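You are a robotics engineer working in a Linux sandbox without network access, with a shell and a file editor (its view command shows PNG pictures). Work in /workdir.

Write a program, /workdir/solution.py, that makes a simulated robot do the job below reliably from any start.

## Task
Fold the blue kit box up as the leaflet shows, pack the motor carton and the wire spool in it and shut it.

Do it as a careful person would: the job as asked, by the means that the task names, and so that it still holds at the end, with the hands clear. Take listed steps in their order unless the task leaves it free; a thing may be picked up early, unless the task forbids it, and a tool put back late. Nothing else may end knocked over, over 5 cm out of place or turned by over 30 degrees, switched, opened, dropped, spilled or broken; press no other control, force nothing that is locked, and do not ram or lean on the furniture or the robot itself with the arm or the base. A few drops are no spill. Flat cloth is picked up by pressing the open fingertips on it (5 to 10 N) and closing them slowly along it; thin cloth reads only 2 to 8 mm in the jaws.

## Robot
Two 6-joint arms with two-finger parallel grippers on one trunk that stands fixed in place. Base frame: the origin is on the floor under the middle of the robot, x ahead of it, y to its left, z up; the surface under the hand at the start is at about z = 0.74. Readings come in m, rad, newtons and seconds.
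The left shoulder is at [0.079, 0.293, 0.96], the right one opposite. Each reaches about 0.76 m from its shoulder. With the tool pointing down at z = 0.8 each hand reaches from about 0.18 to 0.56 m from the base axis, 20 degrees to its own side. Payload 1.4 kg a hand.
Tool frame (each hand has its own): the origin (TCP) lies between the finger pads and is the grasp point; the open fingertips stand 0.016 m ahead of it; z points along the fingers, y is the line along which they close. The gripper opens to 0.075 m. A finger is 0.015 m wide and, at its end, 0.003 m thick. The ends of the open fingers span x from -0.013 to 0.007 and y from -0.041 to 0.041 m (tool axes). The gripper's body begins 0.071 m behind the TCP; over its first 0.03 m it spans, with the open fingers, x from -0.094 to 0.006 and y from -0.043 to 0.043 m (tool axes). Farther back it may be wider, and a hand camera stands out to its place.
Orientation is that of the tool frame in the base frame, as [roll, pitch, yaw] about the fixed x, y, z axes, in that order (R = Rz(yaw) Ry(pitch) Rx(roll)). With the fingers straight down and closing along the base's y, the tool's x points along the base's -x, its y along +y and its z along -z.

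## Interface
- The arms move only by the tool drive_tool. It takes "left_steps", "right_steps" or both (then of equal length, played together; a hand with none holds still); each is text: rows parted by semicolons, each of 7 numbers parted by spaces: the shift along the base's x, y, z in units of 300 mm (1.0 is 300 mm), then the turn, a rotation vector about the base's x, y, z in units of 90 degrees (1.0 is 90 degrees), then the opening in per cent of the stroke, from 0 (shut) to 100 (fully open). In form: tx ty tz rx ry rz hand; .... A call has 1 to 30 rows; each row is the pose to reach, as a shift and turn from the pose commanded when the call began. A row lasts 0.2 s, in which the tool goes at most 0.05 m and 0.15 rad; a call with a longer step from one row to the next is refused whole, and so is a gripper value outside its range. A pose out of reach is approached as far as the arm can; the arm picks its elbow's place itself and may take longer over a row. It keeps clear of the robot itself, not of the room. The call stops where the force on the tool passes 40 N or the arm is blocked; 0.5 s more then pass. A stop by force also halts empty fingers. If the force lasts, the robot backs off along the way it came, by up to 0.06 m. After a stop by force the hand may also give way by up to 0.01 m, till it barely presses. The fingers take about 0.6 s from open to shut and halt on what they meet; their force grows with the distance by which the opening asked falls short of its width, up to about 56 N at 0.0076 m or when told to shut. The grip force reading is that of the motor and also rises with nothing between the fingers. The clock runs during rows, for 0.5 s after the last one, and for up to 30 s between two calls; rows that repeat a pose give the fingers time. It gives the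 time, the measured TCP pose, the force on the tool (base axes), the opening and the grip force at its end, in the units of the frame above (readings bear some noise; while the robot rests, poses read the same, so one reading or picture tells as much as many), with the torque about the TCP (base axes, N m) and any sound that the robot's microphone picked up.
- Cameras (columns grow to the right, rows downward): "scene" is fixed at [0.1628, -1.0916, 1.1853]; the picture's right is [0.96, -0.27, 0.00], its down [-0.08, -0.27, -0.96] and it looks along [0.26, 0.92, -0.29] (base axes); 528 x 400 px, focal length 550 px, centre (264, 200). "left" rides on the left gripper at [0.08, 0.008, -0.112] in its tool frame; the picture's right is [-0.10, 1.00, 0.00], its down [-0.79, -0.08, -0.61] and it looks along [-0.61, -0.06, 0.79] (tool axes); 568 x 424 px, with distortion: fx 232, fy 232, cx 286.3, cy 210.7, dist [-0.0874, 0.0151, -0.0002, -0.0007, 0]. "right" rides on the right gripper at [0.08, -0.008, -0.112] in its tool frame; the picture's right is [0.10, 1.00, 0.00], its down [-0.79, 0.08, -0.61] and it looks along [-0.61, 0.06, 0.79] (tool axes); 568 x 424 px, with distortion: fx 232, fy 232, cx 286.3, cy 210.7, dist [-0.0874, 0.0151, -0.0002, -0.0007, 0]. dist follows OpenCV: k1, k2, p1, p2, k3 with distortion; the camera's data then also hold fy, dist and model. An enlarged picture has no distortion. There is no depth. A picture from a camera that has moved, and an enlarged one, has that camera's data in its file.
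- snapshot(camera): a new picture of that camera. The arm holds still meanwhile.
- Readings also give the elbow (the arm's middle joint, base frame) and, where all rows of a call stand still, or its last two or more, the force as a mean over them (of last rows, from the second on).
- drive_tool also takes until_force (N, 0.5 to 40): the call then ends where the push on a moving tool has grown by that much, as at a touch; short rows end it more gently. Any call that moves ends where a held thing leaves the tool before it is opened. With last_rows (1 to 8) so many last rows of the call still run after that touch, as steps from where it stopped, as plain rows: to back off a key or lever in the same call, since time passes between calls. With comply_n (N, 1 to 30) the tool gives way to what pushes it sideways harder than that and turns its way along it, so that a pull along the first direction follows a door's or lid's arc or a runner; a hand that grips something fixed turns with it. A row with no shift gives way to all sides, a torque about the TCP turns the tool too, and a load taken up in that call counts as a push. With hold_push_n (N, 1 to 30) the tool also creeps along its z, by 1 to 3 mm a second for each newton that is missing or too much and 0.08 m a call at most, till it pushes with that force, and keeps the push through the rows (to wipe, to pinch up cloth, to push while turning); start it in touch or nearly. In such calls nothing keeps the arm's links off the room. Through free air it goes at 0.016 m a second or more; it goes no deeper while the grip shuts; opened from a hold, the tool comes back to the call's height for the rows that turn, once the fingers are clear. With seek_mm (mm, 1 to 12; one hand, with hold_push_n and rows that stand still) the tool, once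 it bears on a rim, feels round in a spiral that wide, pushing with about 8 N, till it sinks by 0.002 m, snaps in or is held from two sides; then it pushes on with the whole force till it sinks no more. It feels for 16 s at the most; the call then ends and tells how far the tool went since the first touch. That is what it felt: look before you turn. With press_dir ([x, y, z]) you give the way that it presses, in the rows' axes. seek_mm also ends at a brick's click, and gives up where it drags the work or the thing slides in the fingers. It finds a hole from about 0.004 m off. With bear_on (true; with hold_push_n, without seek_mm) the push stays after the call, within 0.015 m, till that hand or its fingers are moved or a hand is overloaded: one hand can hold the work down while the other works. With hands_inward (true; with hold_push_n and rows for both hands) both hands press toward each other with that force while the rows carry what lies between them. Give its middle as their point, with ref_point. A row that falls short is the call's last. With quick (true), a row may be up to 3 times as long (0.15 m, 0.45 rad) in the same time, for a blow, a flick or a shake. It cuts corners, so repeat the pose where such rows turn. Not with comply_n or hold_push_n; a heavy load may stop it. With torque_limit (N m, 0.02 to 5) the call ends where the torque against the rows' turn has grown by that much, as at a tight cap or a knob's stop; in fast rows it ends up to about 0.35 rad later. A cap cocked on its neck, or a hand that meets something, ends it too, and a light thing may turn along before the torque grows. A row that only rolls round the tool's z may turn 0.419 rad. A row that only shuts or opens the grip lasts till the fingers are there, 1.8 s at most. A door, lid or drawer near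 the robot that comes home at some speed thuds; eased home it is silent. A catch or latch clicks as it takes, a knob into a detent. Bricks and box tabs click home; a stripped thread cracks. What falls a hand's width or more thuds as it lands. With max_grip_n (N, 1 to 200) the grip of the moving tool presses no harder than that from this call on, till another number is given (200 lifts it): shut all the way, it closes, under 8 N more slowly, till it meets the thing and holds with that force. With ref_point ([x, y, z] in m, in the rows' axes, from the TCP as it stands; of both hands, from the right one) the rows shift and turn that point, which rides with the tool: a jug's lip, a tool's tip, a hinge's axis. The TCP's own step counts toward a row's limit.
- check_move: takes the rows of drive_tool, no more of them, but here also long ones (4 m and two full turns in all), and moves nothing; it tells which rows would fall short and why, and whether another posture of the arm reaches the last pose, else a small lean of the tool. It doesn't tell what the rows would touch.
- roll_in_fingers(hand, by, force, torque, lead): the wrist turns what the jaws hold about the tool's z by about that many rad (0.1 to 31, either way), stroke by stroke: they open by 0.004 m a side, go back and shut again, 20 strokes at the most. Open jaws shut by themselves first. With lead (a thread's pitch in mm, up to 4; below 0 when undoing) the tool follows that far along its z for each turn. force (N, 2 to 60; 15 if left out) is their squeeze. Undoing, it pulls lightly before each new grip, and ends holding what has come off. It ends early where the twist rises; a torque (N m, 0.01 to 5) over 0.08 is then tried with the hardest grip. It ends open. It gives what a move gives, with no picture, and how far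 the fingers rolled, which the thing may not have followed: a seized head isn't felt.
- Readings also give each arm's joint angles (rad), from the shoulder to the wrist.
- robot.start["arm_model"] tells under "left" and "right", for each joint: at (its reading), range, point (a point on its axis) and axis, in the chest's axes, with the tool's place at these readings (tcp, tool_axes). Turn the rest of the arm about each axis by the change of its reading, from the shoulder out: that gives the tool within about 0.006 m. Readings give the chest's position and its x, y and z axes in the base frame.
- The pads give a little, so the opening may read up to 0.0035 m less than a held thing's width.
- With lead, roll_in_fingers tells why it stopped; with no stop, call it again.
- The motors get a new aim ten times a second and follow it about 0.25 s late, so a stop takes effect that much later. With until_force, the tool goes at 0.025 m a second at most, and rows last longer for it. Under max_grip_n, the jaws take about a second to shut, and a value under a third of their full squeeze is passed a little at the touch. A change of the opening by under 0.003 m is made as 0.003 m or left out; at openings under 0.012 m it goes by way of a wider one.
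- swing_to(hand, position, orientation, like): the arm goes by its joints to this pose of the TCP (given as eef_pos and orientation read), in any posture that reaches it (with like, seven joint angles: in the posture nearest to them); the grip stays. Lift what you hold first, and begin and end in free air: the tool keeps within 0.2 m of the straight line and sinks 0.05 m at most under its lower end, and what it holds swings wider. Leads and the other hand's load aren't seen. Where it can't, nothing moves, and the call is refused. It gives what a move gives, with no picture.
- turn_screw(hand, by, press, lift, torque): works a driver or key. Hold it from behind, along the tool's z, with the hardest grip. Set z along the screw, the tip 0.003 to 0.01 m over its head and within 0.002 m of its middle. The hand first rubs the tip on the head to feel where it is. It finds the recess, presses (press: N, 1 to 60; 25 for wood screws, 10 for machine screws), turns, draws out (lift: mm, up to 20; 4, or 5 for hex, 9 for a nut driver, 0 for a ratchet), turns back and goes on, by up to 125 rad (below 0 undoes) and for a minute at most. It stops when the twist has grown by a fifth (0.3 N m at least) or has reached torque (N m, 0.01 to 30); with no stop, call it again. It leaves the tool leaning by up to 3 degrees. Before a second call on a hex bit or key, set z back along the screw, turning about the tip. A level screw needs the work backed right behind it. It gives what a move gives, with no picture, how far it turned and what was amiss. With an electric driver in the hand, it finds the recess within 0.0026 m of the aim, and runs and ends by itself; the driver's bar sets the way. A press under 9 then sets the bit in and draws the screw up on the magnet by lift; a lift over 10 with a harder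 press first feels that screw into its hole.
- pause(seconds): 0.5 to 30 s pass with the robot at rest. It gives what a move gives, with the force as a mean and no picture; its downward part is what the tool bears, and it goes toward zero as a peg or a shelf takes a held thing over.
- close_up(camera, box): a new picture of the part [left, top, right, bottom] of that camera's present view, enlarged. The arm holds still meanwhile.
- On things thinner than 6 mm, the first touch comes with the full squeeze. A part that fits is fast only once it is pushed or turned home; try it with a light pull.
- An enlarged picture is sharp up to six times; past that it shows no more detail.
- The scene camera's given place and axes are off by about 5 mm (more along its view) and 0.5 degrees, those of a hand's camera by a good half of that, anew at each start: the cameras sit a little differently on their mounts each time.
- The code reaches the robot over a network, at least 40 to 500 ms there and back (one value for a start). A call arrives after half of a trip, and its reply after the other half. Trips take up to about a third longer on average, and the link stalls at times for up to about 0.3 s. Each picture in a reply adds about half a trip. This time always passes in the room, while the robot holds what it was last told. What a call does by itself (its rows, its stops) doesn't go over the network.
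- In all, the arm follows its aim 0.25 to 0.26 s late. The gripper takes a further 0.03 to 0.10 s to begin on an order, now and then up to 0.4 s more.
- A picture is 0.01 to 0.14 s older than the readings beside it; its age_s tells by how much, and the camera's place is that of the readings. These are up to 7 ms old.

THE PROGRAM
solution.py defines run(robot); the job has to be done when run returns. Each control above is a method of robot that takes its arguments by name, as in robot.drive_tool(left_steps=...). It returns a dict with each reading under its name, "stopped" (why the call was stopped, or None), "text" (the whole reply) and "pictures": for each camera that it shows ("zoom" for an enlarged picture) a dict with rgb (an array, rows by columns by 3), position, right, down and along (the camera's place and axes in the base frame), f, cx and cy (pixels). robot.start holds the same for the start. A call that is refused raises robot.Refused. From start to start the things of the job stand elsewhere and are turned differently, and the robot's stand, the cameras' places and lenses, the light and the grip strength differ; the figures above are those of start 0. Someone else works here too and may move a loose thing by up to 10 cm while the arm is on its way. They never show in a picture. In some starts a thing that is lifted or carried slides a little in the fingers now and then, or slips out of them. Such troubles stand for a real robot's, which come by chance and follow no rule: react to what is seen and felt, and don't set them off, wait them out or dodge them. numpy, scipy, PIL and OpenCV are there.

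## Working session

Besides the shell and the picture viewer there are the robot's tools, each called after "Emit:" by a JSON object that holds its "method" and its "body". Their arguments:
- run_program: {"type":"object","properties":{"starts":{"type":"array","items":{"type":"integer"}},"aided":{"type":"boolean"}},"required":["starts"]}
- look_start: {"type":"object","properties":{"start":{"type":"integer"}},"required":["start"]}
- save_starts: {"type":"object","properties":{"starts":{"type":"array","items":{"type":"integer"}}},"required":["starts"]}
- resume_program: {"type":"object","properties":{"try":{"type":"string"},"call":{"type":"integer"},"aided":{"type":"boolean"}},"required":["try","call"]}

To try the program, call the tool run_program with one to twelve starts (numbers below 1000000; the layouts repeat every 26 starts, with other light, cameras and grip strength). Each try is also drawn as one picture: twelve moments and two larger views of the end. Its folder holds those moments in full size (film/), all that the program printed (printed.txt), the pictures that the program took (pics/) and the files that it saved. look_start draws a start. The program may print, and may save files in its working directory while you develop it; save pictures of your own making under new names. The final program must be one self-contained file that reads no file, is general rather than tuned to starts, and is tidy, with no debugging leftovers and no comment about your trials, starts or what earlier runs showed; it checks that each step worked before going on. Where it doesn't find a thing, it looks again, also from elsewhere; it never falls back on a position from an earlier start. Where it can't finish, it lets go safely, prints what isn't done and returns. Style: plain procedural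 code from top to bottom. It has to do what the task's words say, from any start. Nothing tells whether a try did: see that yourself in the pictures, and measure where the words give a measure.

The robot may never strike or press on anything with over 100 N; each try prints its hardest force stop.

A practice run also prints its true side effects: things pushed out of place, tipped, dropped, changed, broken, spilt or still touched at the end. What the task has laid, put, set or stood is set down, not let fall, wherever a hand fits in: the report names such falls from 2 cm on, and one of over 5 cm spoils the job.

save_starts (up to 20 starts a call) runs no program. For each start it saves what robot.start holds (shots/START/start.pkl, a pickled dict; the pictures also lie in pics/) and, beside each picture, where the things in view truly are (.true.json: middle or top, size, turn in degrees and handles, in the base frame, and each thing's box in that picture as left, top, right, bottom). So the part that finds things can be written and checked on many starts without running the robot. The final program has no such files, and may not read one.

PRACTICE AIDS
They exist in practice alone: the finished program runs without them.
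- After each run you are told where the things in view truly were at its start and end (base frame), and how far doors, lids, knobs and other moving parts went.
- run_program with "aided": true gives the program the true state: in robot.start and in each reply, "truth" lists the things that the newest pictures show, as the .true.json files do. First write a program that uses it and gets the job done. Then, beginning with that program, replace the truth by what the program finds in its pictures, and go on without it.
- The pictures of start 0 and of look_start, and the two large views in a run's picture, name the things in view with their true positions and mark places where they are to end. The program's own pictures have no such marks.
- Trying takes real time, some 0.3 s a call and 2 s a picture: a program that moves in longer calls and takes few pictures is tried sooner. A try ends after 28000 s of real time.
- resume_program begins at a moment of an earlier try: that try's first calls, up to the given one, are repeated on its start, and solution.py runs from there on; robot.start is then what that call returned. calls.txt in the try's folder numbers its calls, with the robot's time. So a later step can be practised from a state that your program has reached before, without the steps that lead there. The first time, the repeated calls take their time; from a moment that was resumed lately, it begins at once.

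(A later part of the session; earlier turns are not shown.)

```bash
cd /workdir; cat src/a_head.py src/b_arm.py
```

```text
"""Fold the blue kit box, pack the motor carton and the wire spool in it, and shut it.

Lengths are in millimetres and angles in degrees; joint angles are in radians.
Box axes: u points from the front wall to the lid, v to the left of that, z up from the table.
A pose is (fingertip position, tool axes, jaw gap), in box axes unless it is said to be in base axes.
Folded card springs back to about six tenths of its fold, so most creases are folded too far first.
"""
from contextlib import suppress
from types import SimpleNamespace

import cv2
import numpy as np
from scipy.spatial.transform import Rotation

LEFT, RIGHT = 1, -1
HAND = {LEFT: "left", RIGHT: "right"}
U, V, Z = np.eye(3)
TABLE = 740.0
CARD = 3.0
TIP = 16.0 * Z
STROKE = 75.0
JOINTS = [0, 1, 3, 4, 5, 6]

ITEMS = {
    "carton": SimpleNamespace(hand=LEFT, width=45, seen_at=28, ring=66, contrast=0.04, likeness=0.6, aside=(450, 400)),
    "spool": SimpleNamespace(hand=RIGHT, width=48, seen_at=13, ring=48, contrast=0.02, likeness=0.7, aside=(450, -370)),
}

S = SimpleNamespace()  # all that is known about the robot and the work


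class Unfinished(Exception):
    """The job cannot go on."""


# ---------------------------------------------------------------- geometry

def sin(degrees):
    return np.sin(np.radians(degrees))


def cos(degrees):
    return np.cos(np.radians(degrees))


def length(vector):
    return np.linalg.norm(vector, axis=-1)


def wrap(degrees):
    return (degrees + 180) % 360 - 180


def from_rotvec(vector):
    return cv2.Rodrigues(np.array(vector, float))[0]


def to_rotvec(matrix):
    return Rotation.from_matrix(matrix).as_rotvec()


def turn(axis, degrees):
    return from_rotvec(axis * np.radians(degrees))


def tool_axes(along, wedge):
    """The fingers point along the first vector; their wide side, opposite the camera, faces the second."""
    z = along / length(along)
    x = z * (wedge @ z) - wedge
    x /= length(x)
    return np.column_stack([x, np.cross(z, x), z])


def upright(wedge, lean=0, towards=0):
    """Fingers down, wide side to the heading `wedge`, then tipped by `lean` to point to the heading `towards`."""
    return turn(turn(Z, towards) @ V, -lean) @ tool_axes(-Z, turn(Z, wedge) @ U)


def shifted(pose, shift=(0, 0, 0), gap=None):
    return np.add(pose[0], shift), pose[1], pose[2] if gap is None else gap


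def backed(pose, distance):
    return shifted(pose, -distance * pose[1][:, 2])


def swung(pose, rotation, pivot=(0, 0, 0)):
    return pivot + rotation @ np.subtract(pose[0], pivot), rotation @ pose[1], pose[2]


def box_frame(place=None):
    x, y, heading = S.state[-3:] if place is None else place
    return turn(Z, heading), np.array([x, y, TABLE])


def to_base(pose, place=None):
    rotation, origin = box_frame(place)
    return origin + rotation @ pose[0], rotation @ pose[1], pose[2]


def to_box(pose):
    rotation, origin = box_frame()
    return rotation.T @ (pose[0] - origin), rotation.T @ pose[1], pose[2]


# ---------------------------------------------------------------- the blank

def make_panels():
    """Every panel with its parent, a point on its crease, the direction away from that, and its flat outline."""
    def mirrored(points):
        return [(u, -v) for u, v in points[::-1]]

    middle = {
        "base": (None, 0, 1, [(76.5, 86.5), (-76.5, 86.5)]),
        "front": ("base", -76.5, -1, [(-76.5, 88), (-120, 88)]),
        "top": ("front", -120, -1, [(-120, 84), (-126.3, 84)]),
        "inner": ("top", -126.3, -1, [(-126.3, 83.7), (-168, 81)]),
        "back": ("base", 76.5, 1, [(120, 86.5), (76.5, 86.5)]),
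        "lid": ("back", 120, 1, [(263, 83), (120, 83)]),
        "flap": ("lid", 263, 1, [(297.5, 65.5), (263, 77.2)]),
    }
    outlines = {
        "side": [(73.5, 86.5), (73.5, 129.9), (-73.5, 129.9), (-73.5, 86.5)],
        "front ear": [(-73.5, 90.1), (-73.5, 127.9), (-110, 127.9), (-129.6, 117.8), (-129.6, 90.1)],
        "back ear": [(123.7, 90.1), (123.7, 117.8), (104, 127.9), (73.5, 127.9), (73.5, 90.1)],
        "wing": [(255.5, 83), (242.6, 117), (164.5, 117), (152, 111), (141, 104), (133, 97.5), (128, 90.5), (126, 83)],
    }
    rows = [(name, parent, u * U, way * U, half + mirrored(half)) for name, (parent, u, way, half) in middle.items()]
    for side, word in HAND.items():
        creases = {"side": ("base", 86.5 * side * V, side * V), "front ear": (word + " side", -73.5 * U, -U),
                   "back ear": (word + " side", 73.5 * U, U), "wing": ("lid", 83 * side * V, side * V)}
        for name, points in outlines.items():
            rows.append((f"{word} {name}", *creases[name], points if side == LEFT else mirrored(points)))
    panels = {}
    for name, parent, point, away, outline in rows:
        outline = np.array(outline, float)
        edges = np.roll(outline, -1, 0) - outline
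        normals = np.c_[edges[:, 1], -edges[:, 0]] / length(edges)[:, None]
        panels[name] = SimpleNamespace(
            parent=parent, point=point, away=away, axis=np.cross(away, Z), outline=outline, normals=normals,
            offsets=(normals * outline).sum(1), chain=[name] + panels[parent].chain if parent else [])
    return panels


PANELS = make_panels()
SLOTS = [np.array([(-72.8, b), (-67.8, b), (-67.8, a), (-72.8, a)]) for a, b in ((29.3, 66.2), (-66.2, -29.3))]


def make_rim_samples():
    """Points along the rims of both faces of every panel: panel number, face, u, v and the rim's direction."""
    samples = []
    for number, (name, panel) in enumerate(PANELS.items()):
        for loop in [panel.outline] + (SLOTS if name == "base" else []):
            for a, b in zip(loop, np.roll(loop, -1, 0)):
                span = length(b - a)
                count = max(1, int((span - 2) / (4 if span > 50 else 2.4)))
                for i in range(count):
                    u, v = a + (b - a) / span * (1 + (span - 2) * (i + 0.5) / count)
                    on_tab = u < -167.5 and 27 < abs(v) < 68
                    samples += [] if on_tab else [[number, face, u, v, *(b - a) / span] for face in (1, -1)]
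    return np.array(samples)


def make_face_samples():
    """Points spread over the panels: panel number, u and v."""
    grid = np.mgrid[-165:300:14, -126:127:12].reshape(2, -1).T
    return np.vstack([np.insert(grid[(grid @ panel.normals.T < panel.offsets - 1).all(1)], 0, number, 1)
                      for number, panel in enumerate(PANELS.values())])


RIM_SAMPLES = make_rim_samples()
FACE_SAMPLES = make_face_samples()


def fold(angles):
    """The rotation and shift that take every panel from the flat blank to its place in box axes."""
    places = {"base": (np.eye(3), CARD / 2 * Z)}
    for name, panel in list(PANELS.items())[1:]:
        rotation, shift = places[panel.parent]
        bend = turn(panel.axis, angles[name])
        places[name] = rotation @ bend, shift + rotation @ (panel.point - bend @ panel.point)
    return places


def folded_points(angles, numbers, flat):
    """Flat points of the numbered panels in box axes, with the rotations of their panels."""
    rotations, shifts = (np.array(part)[numbers] for part in zip(*fold(angles).values()))
    return np.einsum("nij,nj->ni", rotations, flat) + shifts, rotations


def on_panel(name, angle, along, radius, toward, slant, gap=0, flip=False, others=None):
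    """The pose that pinches a panel, folded by `angle`, at `radius` from its crease and `along` that crease.

    At slant 0 the fingers come over the free edge; at slant 90 they lie along the crease and point `toward`.
    """
    panel = PANELS[name]
    rotation, shift = fold({**S.angles, **(others or {}), name: angle})[name]
    point = panel.point + radius * panel.away + along * np.abs(toward)
    fingers = toward * sin(slant) - panel.away * cos(slant)
    wedge = toward * cos(slant) + panel.away * sin(slant)
    return rotation @ point + shift, rotation @ tool_axes(fingers, -wedge if flip else wedge), gap


# ---------------------------------------------------------------- the arms

# Errors of one arm: joint zeros (6), camera shift and turn (6), base shift and turn (6), sag of four joints (4).
ERROR_MEAN = np.r_[np.zeros(15), np.radians([0, -0.8, 0]), 0.001, 0.0005, 0.010, 0.014]
ERROR_SPREAD = np.r_[np.radians([0.8, 0.8, 1.0, 1.7, 1.7, 2.6]), 2.3, 2.3, 2.6, np.radians([0.3, 0.25, 0.2]),
                     7, 3, 2, np.radians([0.35, 0.4, 0.2]), 0.0004, 0.002, 0.004, 0.005]
ERRORS = {LEFT: slice(0, 22), RIGHT: slice(22, 44)}
BACKLASH = 0.0017
LEAST_ELBOW = 0.6  # a straighter arm moves in jerks
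GIVE = np.array([0.0125, 0.0135, 0.013, 0.11, 0.114, 0.1]) / 1000  # radians for each newton millimetre


def reading(hand, name):
    return np.array(S.reply[f"{HAND[hand]}_{name}"])


def joints(hand):
    return reading(hand, "joint angles")[JOINTS]


def jaw_gap(hand):
    return 1000 * float(reading(hand, "finger_gap"))


def read_pose(hand):
    return 1000 * reading(hand, "eef_pos"), Rotation.from_euler("xyz", reading(hand, "orientation")).as_matrix()


def camera_frame(picture):
    axes = np.column_stack([picture["right"], picture["down"], picture["along"]])
    return Rotation.from_matrix(axes).as_matrix(), 1000 * np.array(picture["position"])


def begin(robot):
    """Set up the knowledge from the robot's first reply."""
    S.robot, S.reply, S.arm = robot, robot.start, {}
    chest, chest_axes = np.array(S.reply["chest position"]), np.array(S.reply["chest axes"]).T
    for hand, word in HAND.items():
        model = S.reply["arm_model"][word]
        position, axes = read_pose(hand)
        camera_axes, camera = camera_frame(S.reply["pictures"][word])
        joint_axes = np.array(model["axis"])[JOINTS] @ chest_axes.T
        S.arm[hand] = SimpleNamespace(
            at=np.array(model["at"])[JOINTS], limits=np.array(model["range"])[JOINTS].T + [[0.025], [-0.025]],
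            points=1000 * (np.array(model["point"])[JOINTS] @ chest_axes.T + chest),
            axes=joint_axes / length(joint_axes)[:, None], tcp=position, tool=axes,
            camera=axes.T @ (camera - position), camera_axes=axes.T @ camera_axes,
            command=(position, axes, STROKE), bias=np.zeros(3), push=np.zeros(3), play=0.0, adrift=False)
        S.arm[hand].limits[0, 2] = LEAST_ELBOW
    S.state = np.r_[ERROR_MEAN, ERROR_MEAN, 420, 0, 0]
    S.covariance = np.diag(np.r_[ERROR_SPREAD, ERROR_SPREAD, 0, 0, 0] ** 2)
    S.angles = {name: 0.0 for name in PANELS}
    S.locked, S.items, S.clicks = {"base"}, {}, 0


def forward(hand, q):
    """The TCP, the tool axes, and the points and axes of the joints for these joint angles."""
    arm = S.arm[hand]
    rotation, shift, points, axes = np.eye(3), np.zeros(3), [], []
    for point, axis, change in zip(arm.points, arm.axes, q - arm.at):
        points.append(rotation @ point + shift)
        axes.append(rotation @ axis)
        rotation = rotation @ from_rotvec(axis * change)
        shift = points[-1] - rotation @ point
    return rotation @ arm.tcp + shift, rotation @ arm.tool, np.array(points), np.array(axes)


def inverse(hand, position, axes, q=None):
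    """Joint angles for a TCP pose, and how far they stay from their limits; out of reach, the tool's turn gives way."""
    arm = S.arm[hand]
    if q is None:
        out = position - arm.points[0]
        heading = np.arctan2(out[1], out[0])
        roll = np.radians(wrap(np.degrees(np.arctan2(-axes[1, 0], -axes[0, 0]) - heading)))
        q = np.array([-heading * hand, 0.6, 1.5, 0.8, 1.57, np.clip(roll * hand, -1.8, 1.8)])
    for _ in range(40):
        now, now_axes, points, joint_axes = forward(hand, q)
        error = np.r_[position - now, 60 * to_rotvec(axes @ now_axes.T)]
        jacobian = np.vstack([np.cross(joint_axes, now - points).T, 60 * joint_axes.T])
        for _ in range(2):
            change = jacobian.T @ np.linalg.solve(jacobian @ jacobian.T + 10 * np.eye(6), error)
            jacobian[:, ((q <= arm.limits[0]) & (change < 0)) | ((q >= arm.limits[1]) & (change > 0))] = 0
        if np.abs(change).max() < 1e-4:
            break
        q = np.clip(q + change * min(1, 0.4 / np.abs(change).max()), *arm.limits)
    return q, np.min([q - arm.limits[0], arm.limits[1] - q]) - length(error) / 60


def pose_error(hand, q, errors):
    """The shift and the turn that lead from the tool's read pose to its true one."""
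    arm = S.arm[hand]
    position, axes, points, joint_axes = forward(hand, q)
    centres = np.array([points[1:3].mean(0), points[2:4].mean(0), points[4], points[5] + 40 * axes[:, 2]])
    weights = np.outer([0.0118, 0.0098, 0.0059, 0.0069], -Z)
    load = [joint_axes[j] @ np.cross(centres[j - 1:] - points[j], weights[j - 1:]).sum(0) for j in range(1, 5)]
    bent, bent_axes = forward(hand, q + errors[:6] + np.r_[arm.play, errors[18:] * load, 0])[:2]
    tilt = from_rotvec(errors[15:18])
    return tilt @ (bent - arm.points[0]) + arm.points[0] + errors[12:15] - position, tilt @ bent_axes @ axes.T


def fingertip(hand):
    """The true pose of a hand."""
    position, axes = read_pose(hand)
    shift, rotation = pose_error(hand, joints(hand), S.state[ERRORS[hand]])
    return to_box((position + shift + rotation @ axes @ TIP, rotation @ axes, jaw_gap(hand)))


def motor_pose(hand, pose, q=None):
    """The TCP pose to command so that the hand truly takes this pose, and the joint angles there."""
    tip, axes, gap = to_base(pose)
    shift, rotation = np.zeros(3), np.eye(3)
    for _ in range(2):
        q = inverse(hand, tip - axes @ TIP - shift, rotation.T @ axes, q)[0]
        shift, rotation = pose_error(hand, q, S.state[ERRORS[hand]])
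    return (tip - axes @ TIP - shift, rotation.T @ axes, gap), q


def pushing(hand, target, q):
    """The TCP pose to command so that the soft joints give the fingertip its wanted push at the target."""
    if not S.arm[hand].push.any():
        return target
    position, axes, points, joint_axes = forward(hand, q)
    torques = np.cross(joint_axes, position + axes @ TIP - points) @ S.arm[hand].push
    return (*forward(hand, q + GIVE * torques)[:2], target[2])


def between(start, end, step, angle):
    """Poses that lead from one to another in equal steps, of at most this length and turn."""
    rotvec = to_rotvec(end[1] @ start[1].T)
    count = int(max(length(end[0] - start[0]) / step, length(rotvec) / angle)) + 1
    return [(start[0] + (end[0] - start[0]) * t, from_rotvec(rotvec * t) @ start[1], start[2] + (end[2] - start[2]) * t)
            for t in np.arange(1, count + 1) / count]


def make_rows(hand, targets, step):
    """Short steps from the commanded pose through the targets, each of them within the arm's reach."""
    q, rows = joints(hand), [S.arm[hand].command]
    for target in targets:
        for position, axes, gap in between(rows[-1], target, step, 0.135):
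            q = inverse(hand, position, axes, q)[0]
            rows += between(rows[-1], (*forward(hand, q)[:2], gap), max(step + 2, 45), 0.145)
    return rows[1:]


def row_text(start, row):
    numbers = np.r_[(row[0] - start[0]) / 300, to_rotvec(row[1] @ start[1].T) / (np.pi / 2),
                    np.clip(100 * row[2] / STROKE, 0, 100)]
    return " ".join(f"{number:.5f}" for number in numbers)


def drive(targets, step=30, dwell=0, **options):
    """Run hands through TCP poses, given as {hand: [pose, ...]}; False if the motion was cut short."""
    rows = {hand: make_rows(hand, poses, step) for hand, poses in targets.items()}
    count = max(len(part) for part in rows.values()) + round(dwell / 0.2)
    for first in range(0, count, 30):
        before = {hand: (arm.command, joints(hand)[0]) for hand, arm in S.arm.items()}
        steps = {}
        for hand, part in rows.items():
            chunk = [part[min(i, len(part) - 1)] for i in range(first, min(first + 30, count))]
            steps[HAND[hand] + "_steps"] = ";".join(row_text(S.arm[hand].command, row) for row in chunk)
            S.arm[hand].command = chunk[-1]
        S.reply = S.robot.drive_tool(**steps, **options)
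        S.clicks += sum(line.count("click") for line in S.reply["text"].splitlines() if line.startswith("heard"))
        complete = True
        for hand, arm in S.arm.items():
            arm.play = np.clip(arm.play - joints(hand)[0] + before[hand][1], -BACKLASH, BACKLASH)
            short = f"{HAND[hand]} hand out of reach" in S.reply["text"]
            arm.adrift |= bool(S.reply["stopped"]) or short
            if S.reply["stopped"] or short and length(read_pose(hand)[0] - arm.command[0]) > 10:
                arm.command, complete = (*read_pose(hand), arm.command[2]), False
        if not complete:
            # A stop takes the push off both hands, so a hand that holds the work down has to press again.
            idle = {hand: [before[hand][0]] for hand in HAND if hand not in rows}
            for _ in range(3 if idle else 0):
                if S.reply["stopped"]:
                    drive({**idle, **{hand: [S.arm[hand].command] for hand in rows}})
            return False
    return True


def move_together(paths, **options):
    targets = {}
    for hand, poses in paths.items():
        q, targets[hand] = joints(hand), []
        for pose in poses:
            target, q = motor_pose(hand, pose, q)
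            targets[hand].append(shifted(pushing(hand, target, q), S.arm[hand].bias))
    return drive(targets, **options)


def move(hand, *poses, **options):
    return move_together({hand: poses}, **options)


def correct(hand, pose, axes=(1, 1, 1), gain=0.9, limit=20):
    """Lead the hand's commands by what it trails behind this pose; gives the error that was found."""
    arm = S.arm[hand]
    error = (pose[0] - fingertip(hand)[0]) * axes
    arm.bias = arm.bias + gain * box_frame()[0] @ error
    arm.bias *= limit / max(limit, length(arm.bias))
    return length(error)


def relax(hand):
    S.arm[hand].bias, S.arm[hand].push = np.zeros(3), np.zeros(3)


def push(hand, pose, force, **options):
    """Bear with a force, in newtons along the box's axes, on what the fingertips meet at a pose."""
    S.arm[hand].push = box_frame()[0] @ force
    return move(hand, pose, **{"step": 12, **options})


def settle(hand, pose, within=2.0, axes=(1, 1, 1), limit=20, **options):
    """Move to a pose and correct for the soft joints until the hand is there."""
    for _ in range(4):
        move(hand, pose, **options)
        if length((pose[0] - fingertip(hand)[0]) * axes) < within:
            return True
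        correct(hand, pose, axes, limit=limit)
    return False


def travel(hand, pose, **options):
    """Go through free air by the joints, so that the wrist turns the way it can."""
    arm = S.arm[hand]
    relax(hand)
    target, goal = motor_pose(hand, pose)
    start, height = joints(hand), read_pose(hand)[0][2]
    way = []
    for t in np.linspace(0, 1, int(np.abs(goal - start).max() / 0.35) + 2)[1:-1]:
        position, axes = forward(hand, start + (goal - start) * t)[:2]
        way.append((np.r_[position[:2], height + (target[0][2] - height) * t], axes, pose[2]))
    if not drive({hand: way + [target]}, step=40, **options):
        return False
    if arm.adrift:
        # After a stop the commanded pose is known only roughly; this sets it anew.
        position, axes, _ = arm.command
        with suppress(S.robot.Refused):
            S.reply = S.robot.swing_to(hand=HAND[hand], position=(position / 1000).tolist(),
                                       orientation=Rotation.from_matrix(axes).as_euler("xyz").tolist(),
                                       like=reading(hand, "joint angles").tolist())
            arm.adrift = False
    return True


def set_jaws(hand, gap, dwell=0.6, **options):
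    return drive({hand: [shifted(S.arm[hand].command, gap=gap)]}, dwell=dwell, **options)


def wait(hand, seconds):
    drive({hand: [S.arm[hand].command]}, dwell=seconds)


def park(hand):
    if length(read_pose(hand)[0] - [330, 300 * hand, 905]) > 25:
        travel(hand, to_box((np.array([330, 300 * hand, 890]), upright(0), 0)))


def press(hand, point, axes, force):
    """Come down on a point with the shut fingertips, and bear on it."""
    pose = (np.array(point, float), axes, 0)
    travel(hand, shifted(pose, 75 * Z))
    settle(hand, shifted(pose, 8 * Z), 3)
    push(hand, pose, -force * Z)


def rise(hand, height=85):
    """Take the load off a hand, then lift it straight up."""
    relax(hand)
    pose = shifted(fingertip(hand), gap=S.arm[hand].command[2])
    for _ in range(2):
        if move(hand, shifted(pose, 4 * Z), shifted(pose, max(10, height - pose[0][2]) * Z), step=20):
            return
```

```bash
cd /workdir; cat src/e_steps.py
```

```text
# ---------------------------------------------------------------- the steps

# Places of the box, as x, y and heading, at which the arms can reach what each step needs.
LENGTHWISE = 400, 0, 0
CROSSWISE = 412, -20, 88
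LID_TO_LEFT_ARM = 430, -55, 103
LID_AWAY = 420, -60, 55


def find_blank():
    for hand in HAND:
        park(hand)
    found = 0
    for hand in HAND:
        for x, y, wedge in ((440, 50, 0), (440, -30, -50), (480, 120, 20), (400, -100, 0)):
            travel(hand, viewpoint(np.array([x, y * hand, TABLE]), wedge * hand, 20, -45 * hand, 340))
            if look(hand, moved=3 if found else 60, tipped=0, distance=190, angle=70):
                found += 1
                if found % 2 == 0:
                    break
        park(hand)
    return found >= 3


def set_aside(name):
    """Move an item out of the way of the blank, close over the table."""
    hand, spot = ITEMS[name].hand, ITEMS[name].aside
    locate(name)
    if length(S.items[name][:2] - spot) > 45 and pick(name):
        put(name, over_table(hand, spot, 19), over_table(hand, spot, 3))
        locate(name)
    park(hand)
    return length(S.items[name][:2] - spot) <= 45


def lay_straight():
    station(RIGHT, LENGTHWISE)
    return True


def calibrate():
    """Look at the blank in many postures, which tells how each arm departs from its readings."""
    views = ((0, 15, -45), (55, 25, -20), (10, 45, -90), (-60, 45, -130), (-140, 30, -45), (-100, 20, -90),
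             (-90, 40, 10), (-20, 35, 40))
    found = {}
    for hand in (RIGHT, LEFT):
        found[hand] = 0
        for wedge, lean, towards in views:
            travel(hand, viewpoint(box_frame()[1] + 20 * U, wedge * hand, lean, towards * hand))
            found[hand] += look(hand, moved=0.1, tipped=0)
        park(hand)
    return min(found.values()) >= 5


def lever_blank():
    """With the left side held down, catch the right edge on a finger pad and flick it up, so that it stays raised."""
    def finger(v, z):
        axes = upright(0, 10, 90)
        return np.array([-20, v, z]) + 38.7 * axes[:, 1], axes, STROKE

    travel(RIGHT, finger(-155, 45))
    move(RIGHT, finger(-145, -6), step=8)
    move(RIGHT, finger(-110, -4), step=4)
    arc = [finger(86.5 - 216.5 * cos(a) + 20 * cos(a / 2), 4 + 216.5 * sin(a) - 20 * sin(a / 2))
           for a in (10, 21, 33, 42)]
    move(RIGHT, *arc, *arc[-1:] * 5, *arc[-2::-1], finger(-150, 45), step=145, quick=True)
    move(RIGHT, finger(-150, 90))
    inspect(RIGHT, tipped=4)


def side_pose(side, angle):
    return on_panel(HAND[side] + " side", angle, 5, 16, U, 25)


def take_side(side):
    name = HAND[side] + " side"
    if S.angles[name] < 40:
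        return 32 * scoop(side, name, 5, U, 43)
    grasp(side, side_pose(side, S.angles[name]))
    return S.angles[name] * holds_card(side)


def fold_right_side():
    """Fold the right side up; lifting the blank by it first also starts the left side's crease."""
    station(LEFT, LENGTHWISE, "left side", "right side", distance=13, angle=5)
    if not hold_down(LEFT, (-10, 112, CARD), force=14):
        return False
    if S.angles["right side"] < 10:
        lever_blank()
    if not take_side(RIGHT):
        return False

    def lifted(tilt, angle):
        return shifted(side_pose(RIGHT, angle), 173 * np.array([0, 1 - cos(tilt), sin(tilt)]))

    move(RIGHT, *(lifted(*pair) for pair in ((10, 40), (20, 50), (30, 60), (38, 72))), dwell=2)
    withdraw(LEFT)
    move(RIGHT, *(lifted(*pair) for pair in ((24, 70), (12, 75), (0, 80))))
    overfold(RIGHT, "right side", lambda angle: side_pose(RIGHT, angle), 80, 112, 64, 7)
    S.angles["left side"] = 11
    park(RIGHT)
    inspect(LEFT, "right side", "left side")
    return S.angles["right side"] > 50 and S.angles["left side"] > 5


def fold_left_side():
    park(LEFT)
    station(RIGHT, LENGTHWISE, "left side")
    if not hold_down(RIGHT, (10, -40, CARD)):
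        return False
    angle = take_side(LEFT)
    if not angle:
        return False
    overfold(LEFT, "left side", lambda angle: side_pose(LEFT, angle), angle, 105, 60, 4)
    park(LEFT)
    rise(RIGHT)
    inspect(RIGHT, "left side")
    return S.angles["left side"] > 48


def square_side(side):
    """Push a side far over with a fingertip from outside, so that it springs back to upright."""
    def finger(angle, radius=35):
        clear = 1.5 + 3 * sin(angle)
        v, z = 86.5 + radius * cos(angle) + clear * sin(angle), 1.5 + radius * sin(angle) - clear * cos(angle)
        return np.array([0, side * v, z]), upright(0, 12, -90 * side), 0

    name, inward = HAND[side] + " side", np.array([0, -side * sin(145), cos(145)])
    park(side)
    station(-side, LENGTHWISE, name)
    if not hold_down(-side, (10, -40 * side, CARD)):
        return False
    travel(side, shifted(finger(90), (0, 42 * side, 50)))
    move(side, shifted(finger(90), (0, 38 * side, -3)))
    move(side, *(finger(angle) for angle in steps(80, 125, 15)), step=12)
    push(side, finger(135), 5 * inward)
    push(side, finger(143), 16.5 * inward, dwell=4)
    relax(side)
    move(side, finger(130, 38), finger(110, 42), finger(95, 52), finger(80, 90), step=12)
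    park(side)
    rise(-side)
    S.angles.update({name: 85, HAND[side] + " front ear": -9, HAND[side] + " back ear": -9})
    inspect(-side)
    return S.angles[name] > 81


def roll_flap(hand, name, along, radius, toward, first, last, flip=False, slant=90, **options):
    """Pinch an ear or a wing with the fingers along its crease, and fold it by rolling the wrist."""
    def pose_at(angle):
        return on_panel(name, angle, along, radius, toward, slant, flip=flip)

    first = max(first, S.angles[name])
    grasp(hand, (pose_at(S.angles[name])[0], pose_at(first)[1], 0), 40 + (first - S.angles[name]) / 2.5, 75)
    if not holds_card(hand):
        return False
    overfold(hand, name, pose_at, first, last, 0.58 * last, **options)
    return True


def fold_front_ear(side):
    name = HAND[side] + " front ear"
    station(-side, LENGTHWISE, name)
    if not hold_down(-side, (70, -45 * side, CARD)):
        return False
    if not roll_flap(side, name, 106 * side, 35, -side * V, 36, 160, slant=100):
        return False
    inspect(side, name)
    withdraw(-side)
    return S.angles[name] > 80


def turn_crosswise():
    """Turn the box by its right side; tipping it forward meanwhile starts the front wall's crease."""
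    park(LEFT)
    inspect(RIGHT, "front")
    carry_by_side(CROSSWISE, 27)
    S.angles["front"] = 10
    inspect(RIGHT, "front", moved=20)
    return S.angles["front"] > 6


def crease_front_wall():
    """Raise the front wall by the inner wall's edge, then fold the inner wall over."""
    def pose_at(front, inner):
        return on_panel("inner", inner - 8, 10, 14, -V, 28, others={"front": front, "top": 8})

    station(LEFT, CROSSWISE, "front")
    if not hold_down(LEFT, (55, 0, CARD), upright(-80, 45, -165)):
        return False
    if S.angles["front"] + S.angles["inner"] < 40:
        scoop(RIGHT, "inner", 10, -V, 44.5)
    else:
        grasp(RIGHT, pose_at(S.angles["front"], S.angles["top"] + S.angles["inner"]))
    if not holds_card(RIGHT):
        return False
    relax(RIGHT)
    move(RIGHT, *(shifted(pose_at(angle, 12), angle / 7 * U) for angle in (30, 50, 70, 90, 98)), dwell=3)
    move(RIGHT, pose_at(80, 10), pose_at(58, 10), shifted(pose_at(40, 45), -5 * Z),
         shifted(pose_at(22, 80), (-4, 0, -10)))
    withdraw(LEFT)
    move(RIGHT, *(shifted(pose_at(front, inner), -14 * Z) for front, inner in ((10, 115), (4, 145))), dwell=3)
    move(RIGHT, pose_at(22, 105), pose_at(35, 72))
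    let_go(RIGHT)
    S.angles.update(front=35, top=2, inner=65)
    inspect(RIGHT, "front", "inner")
    return S.angles["front"] > 28 and S.angles["top"] + S.angles["inner"] > 50


def straddle(u, z, lean, gap):
    """The open right hand astride the front wall, given by the tip of the finger that stays outside."""
    axes = upright(-90, lean, 0)
    return np.array([u, -39, z]) + gap / 2 * axes[:, 1], axes, gap


def touch_ridge():
    """Feel for the narrow ridge of the rolled wall with the left fingertip; gives the pose that rests on it."""
    for u in (-71, -76, -66):
        ridge = np.array([u, 70, 50]), upright(160, 28, -115), 0
        relax(LEFT)
        move(LEFT, shifted(fingertip(LEFT), max(0, 62 - fingertip(LEFT)[0][2]) * Z, 0))
        settle(LEFT, shifted(ridge, 6 * Z), 1.5)
        push(LEFT, ridge, -4 * Z)
        if length(fingertip(LEFT)[0] - ridge[0]) < 5:
            return ridge
    return None


def press_tabs_home():
    """Bear on the ridge while the right jaws open and shut on the wall, which sweeps the tabs over their slots."""
    beside = np.array([10, 120, 120]), upright(-150, 35, -125), 0
    above = np.array([-58, 90, 85]), upright(160, 28, -115), 0
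    move(LEFT, beside)
    look(LEFT, tipped=1)
    travel(LEFT, above)
    ridge, grip = touch_ridge(), shifted(fingertip(RIGHT), gap=0)
    if ridge and push(LEFT, ridge, -14 * Z):
        for force in (23, 24, 26, 27):
            push(RIGHT, shifted(grip, gap=13), -Z, dwell=0.6)
            if S.clicks or not push(LEFT, ridge, -force * Z, dwell=1.4) or fingertip(LEFT)[0][2] < 30:
                break
            set_jaws(RIGHT, 0, 1.6, max_grip_n=7)
            if S.clicks or not push(RIGHT, grip, -9 * Z, dwell=1) or S.clicks:
                break
        push(RIGHT, grip, -2 * Z, dwell=1, max_grip_n=7)
    relax(LEFT)
    move(LEFT, shifted(fingertip(LEFT), gap=0), shifted(above, (-10, -15, -20)), above, step=20)
    travel(LEFT, beside)


def lock_front_wall():
    """Curl the wall over the ears between the open jaws, then press its top down until the tabs click home."""
    lift = [straddle(u, z, 46, 43) for u, z in ((-160, 90), (-155, 31), (-110, 31), (-92, 29))]
    curl = [straddle(-78, *row) for row in ((27, 46, 43), (24, 42, 43), (19, 37, 42), (15, 32, 39), (14, 27, 34),
                                            (14, 22, 29), (14, 17, 24), (14, 7, 17), (14, 0, 12))]
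    station(LEFT, CROSSWISE)
    if not hold_down(LEFT, (55, 0, CARD), upright(-80, 45, -165)):
        return False
    travel(RIGHT, lift[0])
    settle(RIGHT, lift[1], 3)
    move(RIGHT, *lift[2:], step=15)
    for pose in curl:
        push(RIGHT, pose, (4, 0, -3))
        if correct(RIGHT, pose, (0, 0.5, 1), 0.7) > 3:
            move(RIGHT, pose)
    set_jaws(RIGHT, 0, 1)
    together = holds_wall()
    relax(RIGHT)
    push(RIGHT, shifted(fingertip(RIGHT), gap=0), -3 * Z)
    note_slide(fingertip(RIGHT)[0][0] - WALL_GRIP[0][0])
    rolled = {"front": 90, "top": 57, "inner": 121, "left side": 90, "right side": 90,
              "left front ear": 90, "right front ear": 90}
    unrolled = {**S.angles, "front": 55, "top": 30 if together else 2, "inner": 70}
    S.angles, S.locked = {**S.angles, **rolled}, {"base", *rolled}
    rise(LEFT)
    for _ in range(3):
        if together and not S.clicks:
            press_tabs_home()
    if not S.clicks:
        relax(RIGHT)
        move(RIGHT, *curl[::-1], *lift[::-1], step=8, max_grip_n=200)
        S.angles, S.locked = unrolled, {"base"}
        return False
    park(LEFT)
    let_go(RIGHT, 40, 85)
    S.angles.update(top=84, inner=95)
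    return True


def fold_back_ear(side):
    """Fold a back ear in, and then push its side outward, where the lid's wing will pass it.

    The finger that holds the box by its front wall also seats that wall's tabs fully.
    """
    name = HAND[side] + " back ear"
    park(LEFT)
    station(RIGHT, CROSSWISE, name)
    if not hold_down(RIGHT, (-62, 10, 44), upright(-90, 50, 0), 22):
        return False
    if not roll_flap(LEFT, name, 106.5 * side, 36 if side == LEFT else 41, -side * V, 20 * (side == LEFT), 162,
                     flip=side == RIGHT, parting_push=4 * side * V):
        return False
    inspect(LEFT, name)
    rise(RIGHT, 100)
    return S.angles[name] > 78


def behind_lid(angle, radius):
    """The left fingertip on the outside of the lid, where that and the back wall stand in one plane."""
    point = np.array([76.5 + radius * cos(angle) + 7 * sin(angle), 10, 1.5 + radius * sin(angle) - 7 * cos(angle)])
    return point, upright(-90, 90 - min(angle + 27, 60), 180), 0


def reach_under_lid():
    pose = behind_lid(9, 172)
    travel(LEFT, shifted(pose, (95, 0, 130)))
    move(LEFT, shifted(pose, (80, 0, 12)), shifted(pose, (50, 0, 3)), pose)


def hold_box():
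    """Have the right hand hold the box where the left one reaches the lid."""
    if holds_wall():
        return True
    park(LEFT)
    inspect(RIGHT)
    return take_box(LID_TO_LEFT_ARM)


def raise_back_wall():
    """Tip the box forward, so that a finger gets under the lid, and push lid and back wall upright."""
    if not hold_box():
        return False
    inspect(LEFT, "back", aim=(80, 0, 40))
    move(RIGHT, pitched(WALL_GRIP, 16))
    reach_under_lid()
    move(RIGHT, shifted(WALL_GRIP, -14 * Z))
    arc = ((25, 180), (45, 190), (70, 190), (85, 170), (92, 140), (98, 120), (106, 110))
    move(LEFT, *(behind_lid(*pair) for pair in arc), step=20, dwell=4)
    move(LEFT, *(behind_lid(*pair) for pair in ((90, 150), (70, 200), (60, 260))))
    S.angles.update(back=42, lid=7)
    inspect(LEFT, "back", aim=(100, 0, 90))
    return S.angles["back"] > 28


def fold_wing(side):
    name = HAND[side] + " wing"
    if not holds_wall() and hold_box():
        inspect(LEFT, "back", name, aim=(100, 0, 90))
    if not holds_wall() or not roll_flap(LEFT, name, 228, 28, -U, 15 * (side == LEFT), 166):
        return False
    inspect(LEFT, name, aim=(100, 0, 90))
    return S.angles[name] > 80


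def fold_lid_flap():
    """Bring the lid down by its flap, fold that over against the table, and raise the lid again."""
    def pose_at(back, flap, lid=0):
        return on_panel("flap", flap, 25, 16, -V, 15, others={"back": back, "lid": lid})

    if not holds_wall() and hold_box():
        inspect(LEFT, "back", "flap", aim=(100, 0, 90))
    back, flap = S.angles["back"], S.angles["flap"]
    grasp(LEFT, pose_at(back, flap, S.angles["lid"]))
    if not holds_card(LEFT):
        return False
    relax(LEFT)
    move(LEFT, *(pose_at(back * (1 - share), flap + share * (80 - flap)) for share in (0.25, 0.5, 0.75, 1)))
    move(LEFT, *(shifted(pose_at(0, angle), -5 * Z) for angle in steps(80, 139)), dwell=4)
    move(LEFT, pose_at(0, 110), pose_at(5, 85), pose_at(20, 80), pose_at(48, 76), dwell=3)
    move(LEFT, pose_at(26, 80))
    let_go(LEFT)
    S.angles.update(back=20, lid=4, flap=78)
    inspect(LEFT, "back", "flap", aim=(100, 0, 60))
    return S.angles["flap"] > 66


def release_box():
    park(LEFT)
    if holds_wall():
        let_go(RIGHT, 40, 85)
    station(RIGHT, LID_AWAY, distance=18, angle=6)
    return True


def pack(name):
    """Carry an item close over the table, lift it over the wall and set it down in the box."""
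    def over(point, height):
        return over_table(hand, box_frame()[1] + box_frame()[0] @ point, height, S.state[-1] - 90)

    hand = ITEMS[name].hand
    spot, outside = ((10, 35, 0), (0, 150, 0)) if hand == LEFT else ((-5, -38, 0), (-135, -38, 0))
    park(-hand)
    station(hand, LID_AWAY, distance=30, angle=10)
    if not pick(name):
        return False
    here = fingertip(hand)[0] * [1, 1, 0]
    way = [over(here, 80)] if length(here) < 160 else [over(outside, 19), over(outside, 80)]
    put(name, *way, over(spot, 80), over(spot, 5))
    inspect(hand)
    travel(hand, shifted(backed(over(spot, 0), 150), gap=STROKE))
    place = find_item(hand, name, to_base(over(spot, 0))[0], 24, CARD)
    park(hand)
    return place is not None


def on_lid(angle, clear=1.5):
    """The open left hand with one fingertip on the lid; once that is low, the other one stops the back wall."""
    point = np.array([76.5 - 65 * sin(angle) + clear * cos(angle), 10, 45 + 65 * cos(angle) + clear * sin(angle)])
    lean = np.degrees(np.arccos((78 - point[0]) / STROKE)) if angle > 60 and clear < 2 else 30
    return point + STROKE / 2 * np.array([cos(lean), 0, -sin(lean)]), upright(-90, lean, 180), STROKE


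def on_flap(lid, flap):
    """The right fingertip on the outside of the lid's flap, and always clear of the front wall."""
    rotation, shift = fold({**S.angles, "back": 90, "lid": lid, "flap": flap})["flap"]
    return rotation @ [np.interp(lid, [68, 76, 81], [283, 287, 277]), 10, -4] + shift, upright(-90, 45, 0), 0


def lid_angle():
    """How far the lid is down, going by the left fingertip on it."""
    middle, axes, gap = fingertip(LEFT)
    u, _, z = min(middle + gap / 2 * axes[:, 1], middle - gap / 2 * axes[:, 1], key=lambda point: point[0])
    return np.degrees(np.arctan2(76.5 - u, z - 46))


def tuck_flap():
    """Bend the flap inward with the right fingertip, and lower the lid until the flap is behind the front wall."""
    move(RIGHT, on_flap(lid_angle(), 40))
    for flap in (70, 92, 112):
        settle(RIGHT, on_flap(lid_angle(), flap), 3, limit=30, step=10)
    for _ in range(14):
        angle = np.clip(lid_angle(), 58, 78)
        poses = {LEFT: [on_lid(angle + 5)], RIGHT: [on_flap(angle + 2.5, 114)]}
        move_together(poses, step=6)
        if lid_angle() > 78.5:
            break
        correct(LEFT, poses[LEFT][0], (0.7, 0, 1), limit=35)
        correct(RIGHT, poses[RIGHT][0], gain=0.6, limit=30)
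    relax(RIGHT)
    away = fingertip(RIGHT)
    move(RIGHT, shifted(away, (-15, 0, 8), 0), shifted(away, (-55, 0, 60), 0), step=10)
    return lid_angle() > 78


def shut_lid():
    """Push the lid over with the left hand, while the right one stops the box and then tucks the flap in."""
    park(LEFT)
    station(RIGHT, LID_TO_LEFT_ARM, "back", distance=18, angle=6)
    stop = np.array([-85, 10, 6]), upright(-90, 25, 0), 0
    travel(RIGHT, shifted(stop, (-15, 0, 80)))
    move(RIGHT, shifted(stop, (-8, 0, 8)))
    settle(RIGHT, stop)
    if fingertip(RIGHT)[0][2] > 13:
        return False
    behind = [behind_lid(*pair) for pair in ((30, 172), (50, 172), (70, 170), (85, 150), (92, 130))]
    over = [shifted(on_lid(angle, 5), -angle / 6 * U) for angle in (10, 25, 40, 55, 65)]
    reach_under_lid()
    move(LEFT, *behind, step=20)
    move(LEFT, *over, step=15)
    note_slide(fingertip(RIGHT)[0][0] + 81)
    wings_in = lid_angle() > 54
    if wings_in:
        settle(LEFT, on_lid(64), 2, (1, 0, 1), 30, step=8)
        note_slide(fingertip(RIGHT)[0][0] + 81)
    relax(RIGHT)
    move(RIGHT, shifted(stop, (-15, 0, 14)), (np.array([-120, 10, 100]), upright(-90, 45, 0), 0))
    tucked = wings_in and tuck_flap()
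    if tucked:
        push(LEFT, on_lid(88), (-1, 0, -3), step=4)
        relax(LEFT)
        push(LEFT, on_lid(92), (-2, 0, -8), dwell=5)
    sprung = {"back": 48, "lid": 0.55 * lid_angle(), "flap": 78}
    relax(LEFT)
    move(LEFT, *(on_lid(angle, 8) for angle in steps(lid_angle(), 10, 15)), behind[-1], behind[-3], behind_lid(60, 260))
    park(LEFT)
    S.angles.update(back=88, lid=92, flap=87)
    shut = tucked and is_seen(RIGHT, "lid") and S.angles["back"] > 80 and S.angles["lid"] > 84
    if not shut:
        S.angles.update(sprung)
        inspect(RIGHT, "back", "lid")
    park(RIGHT)
    return shut


STEPS = [
    ("find the blank", find_blank),
    ("move the carton out of the way", lambda: set_aside("carton")),
    ("move the spool out of the way", lambda: set_aside("spool")),
    ("lay the blank straight", lay_straight),
    ("calibrate the hands", calibrate),
    ("fold the right side up", fold_right_side),
    ("fold the left side up", fold_left_side),
    ("square the right side", lambda: square_side(RIGHT)),
    ("square the left side", lambda: square_side(LEFT)),
    ("fold the left front ear in", lambda: fold_front_ear(LEFT)),
    ("fold the right front ear in", lambda: fold_front_ear(RIGHT)),
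    ("turn the box", turn_crosswise),
    ("fold the front wall up", crease_front_wall),
    ("roll the front wall over and lock it", lock_front_wall),
    ("fold the left back ear in", lambda: fold_back_ear(LEFT)),
    ("fold the right back ear in", lambda: fold_back_ear(RIGHT)),
    ("fold the back wall up", raise_back_wall),
    ("fold the left wing", lambda: fold_wing(LEFT)),
    ("fold the right wing", lambda: fold_wing(RIGHT)),
    ("fold the lid's flap", fold_lid_flap),
    ("turn the box for packing", release_box),
    ("pack the carton", lambda: pack("carton")),
    ("pack the spool", lambda: pack("spool")),
    ("shut the lid", shut_lid),
]


def clear_hands():
    """Let go of whatever is held, and take both hands off the work."""
    for hand in HAND:
        if jaw_gap(hand) > 1 and S.arm[hand].command[2] == 0:
            let_go(hand, min(STROKE, jaw_gap(hand) + 25))
        withdraw(hand)


def attempt(step):
    for _ in range(3):
        if step():
            return True
        clear_hands()
    return False


def run(robot):
    begin(robot)
    for number, (_, step) in enumerate(STEPS):
        try:
            done = attempt(step)
        except (Unfinished, robot.Refused) as reason:
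            print(f"Stopped: {reason}")
            clear_hands()
            done = False
        if not done:
            print("Not done: " + "; ".join(text for text, _ in STEPS[number:]))
            return
    print("The box is folded, packed and shut.")
```

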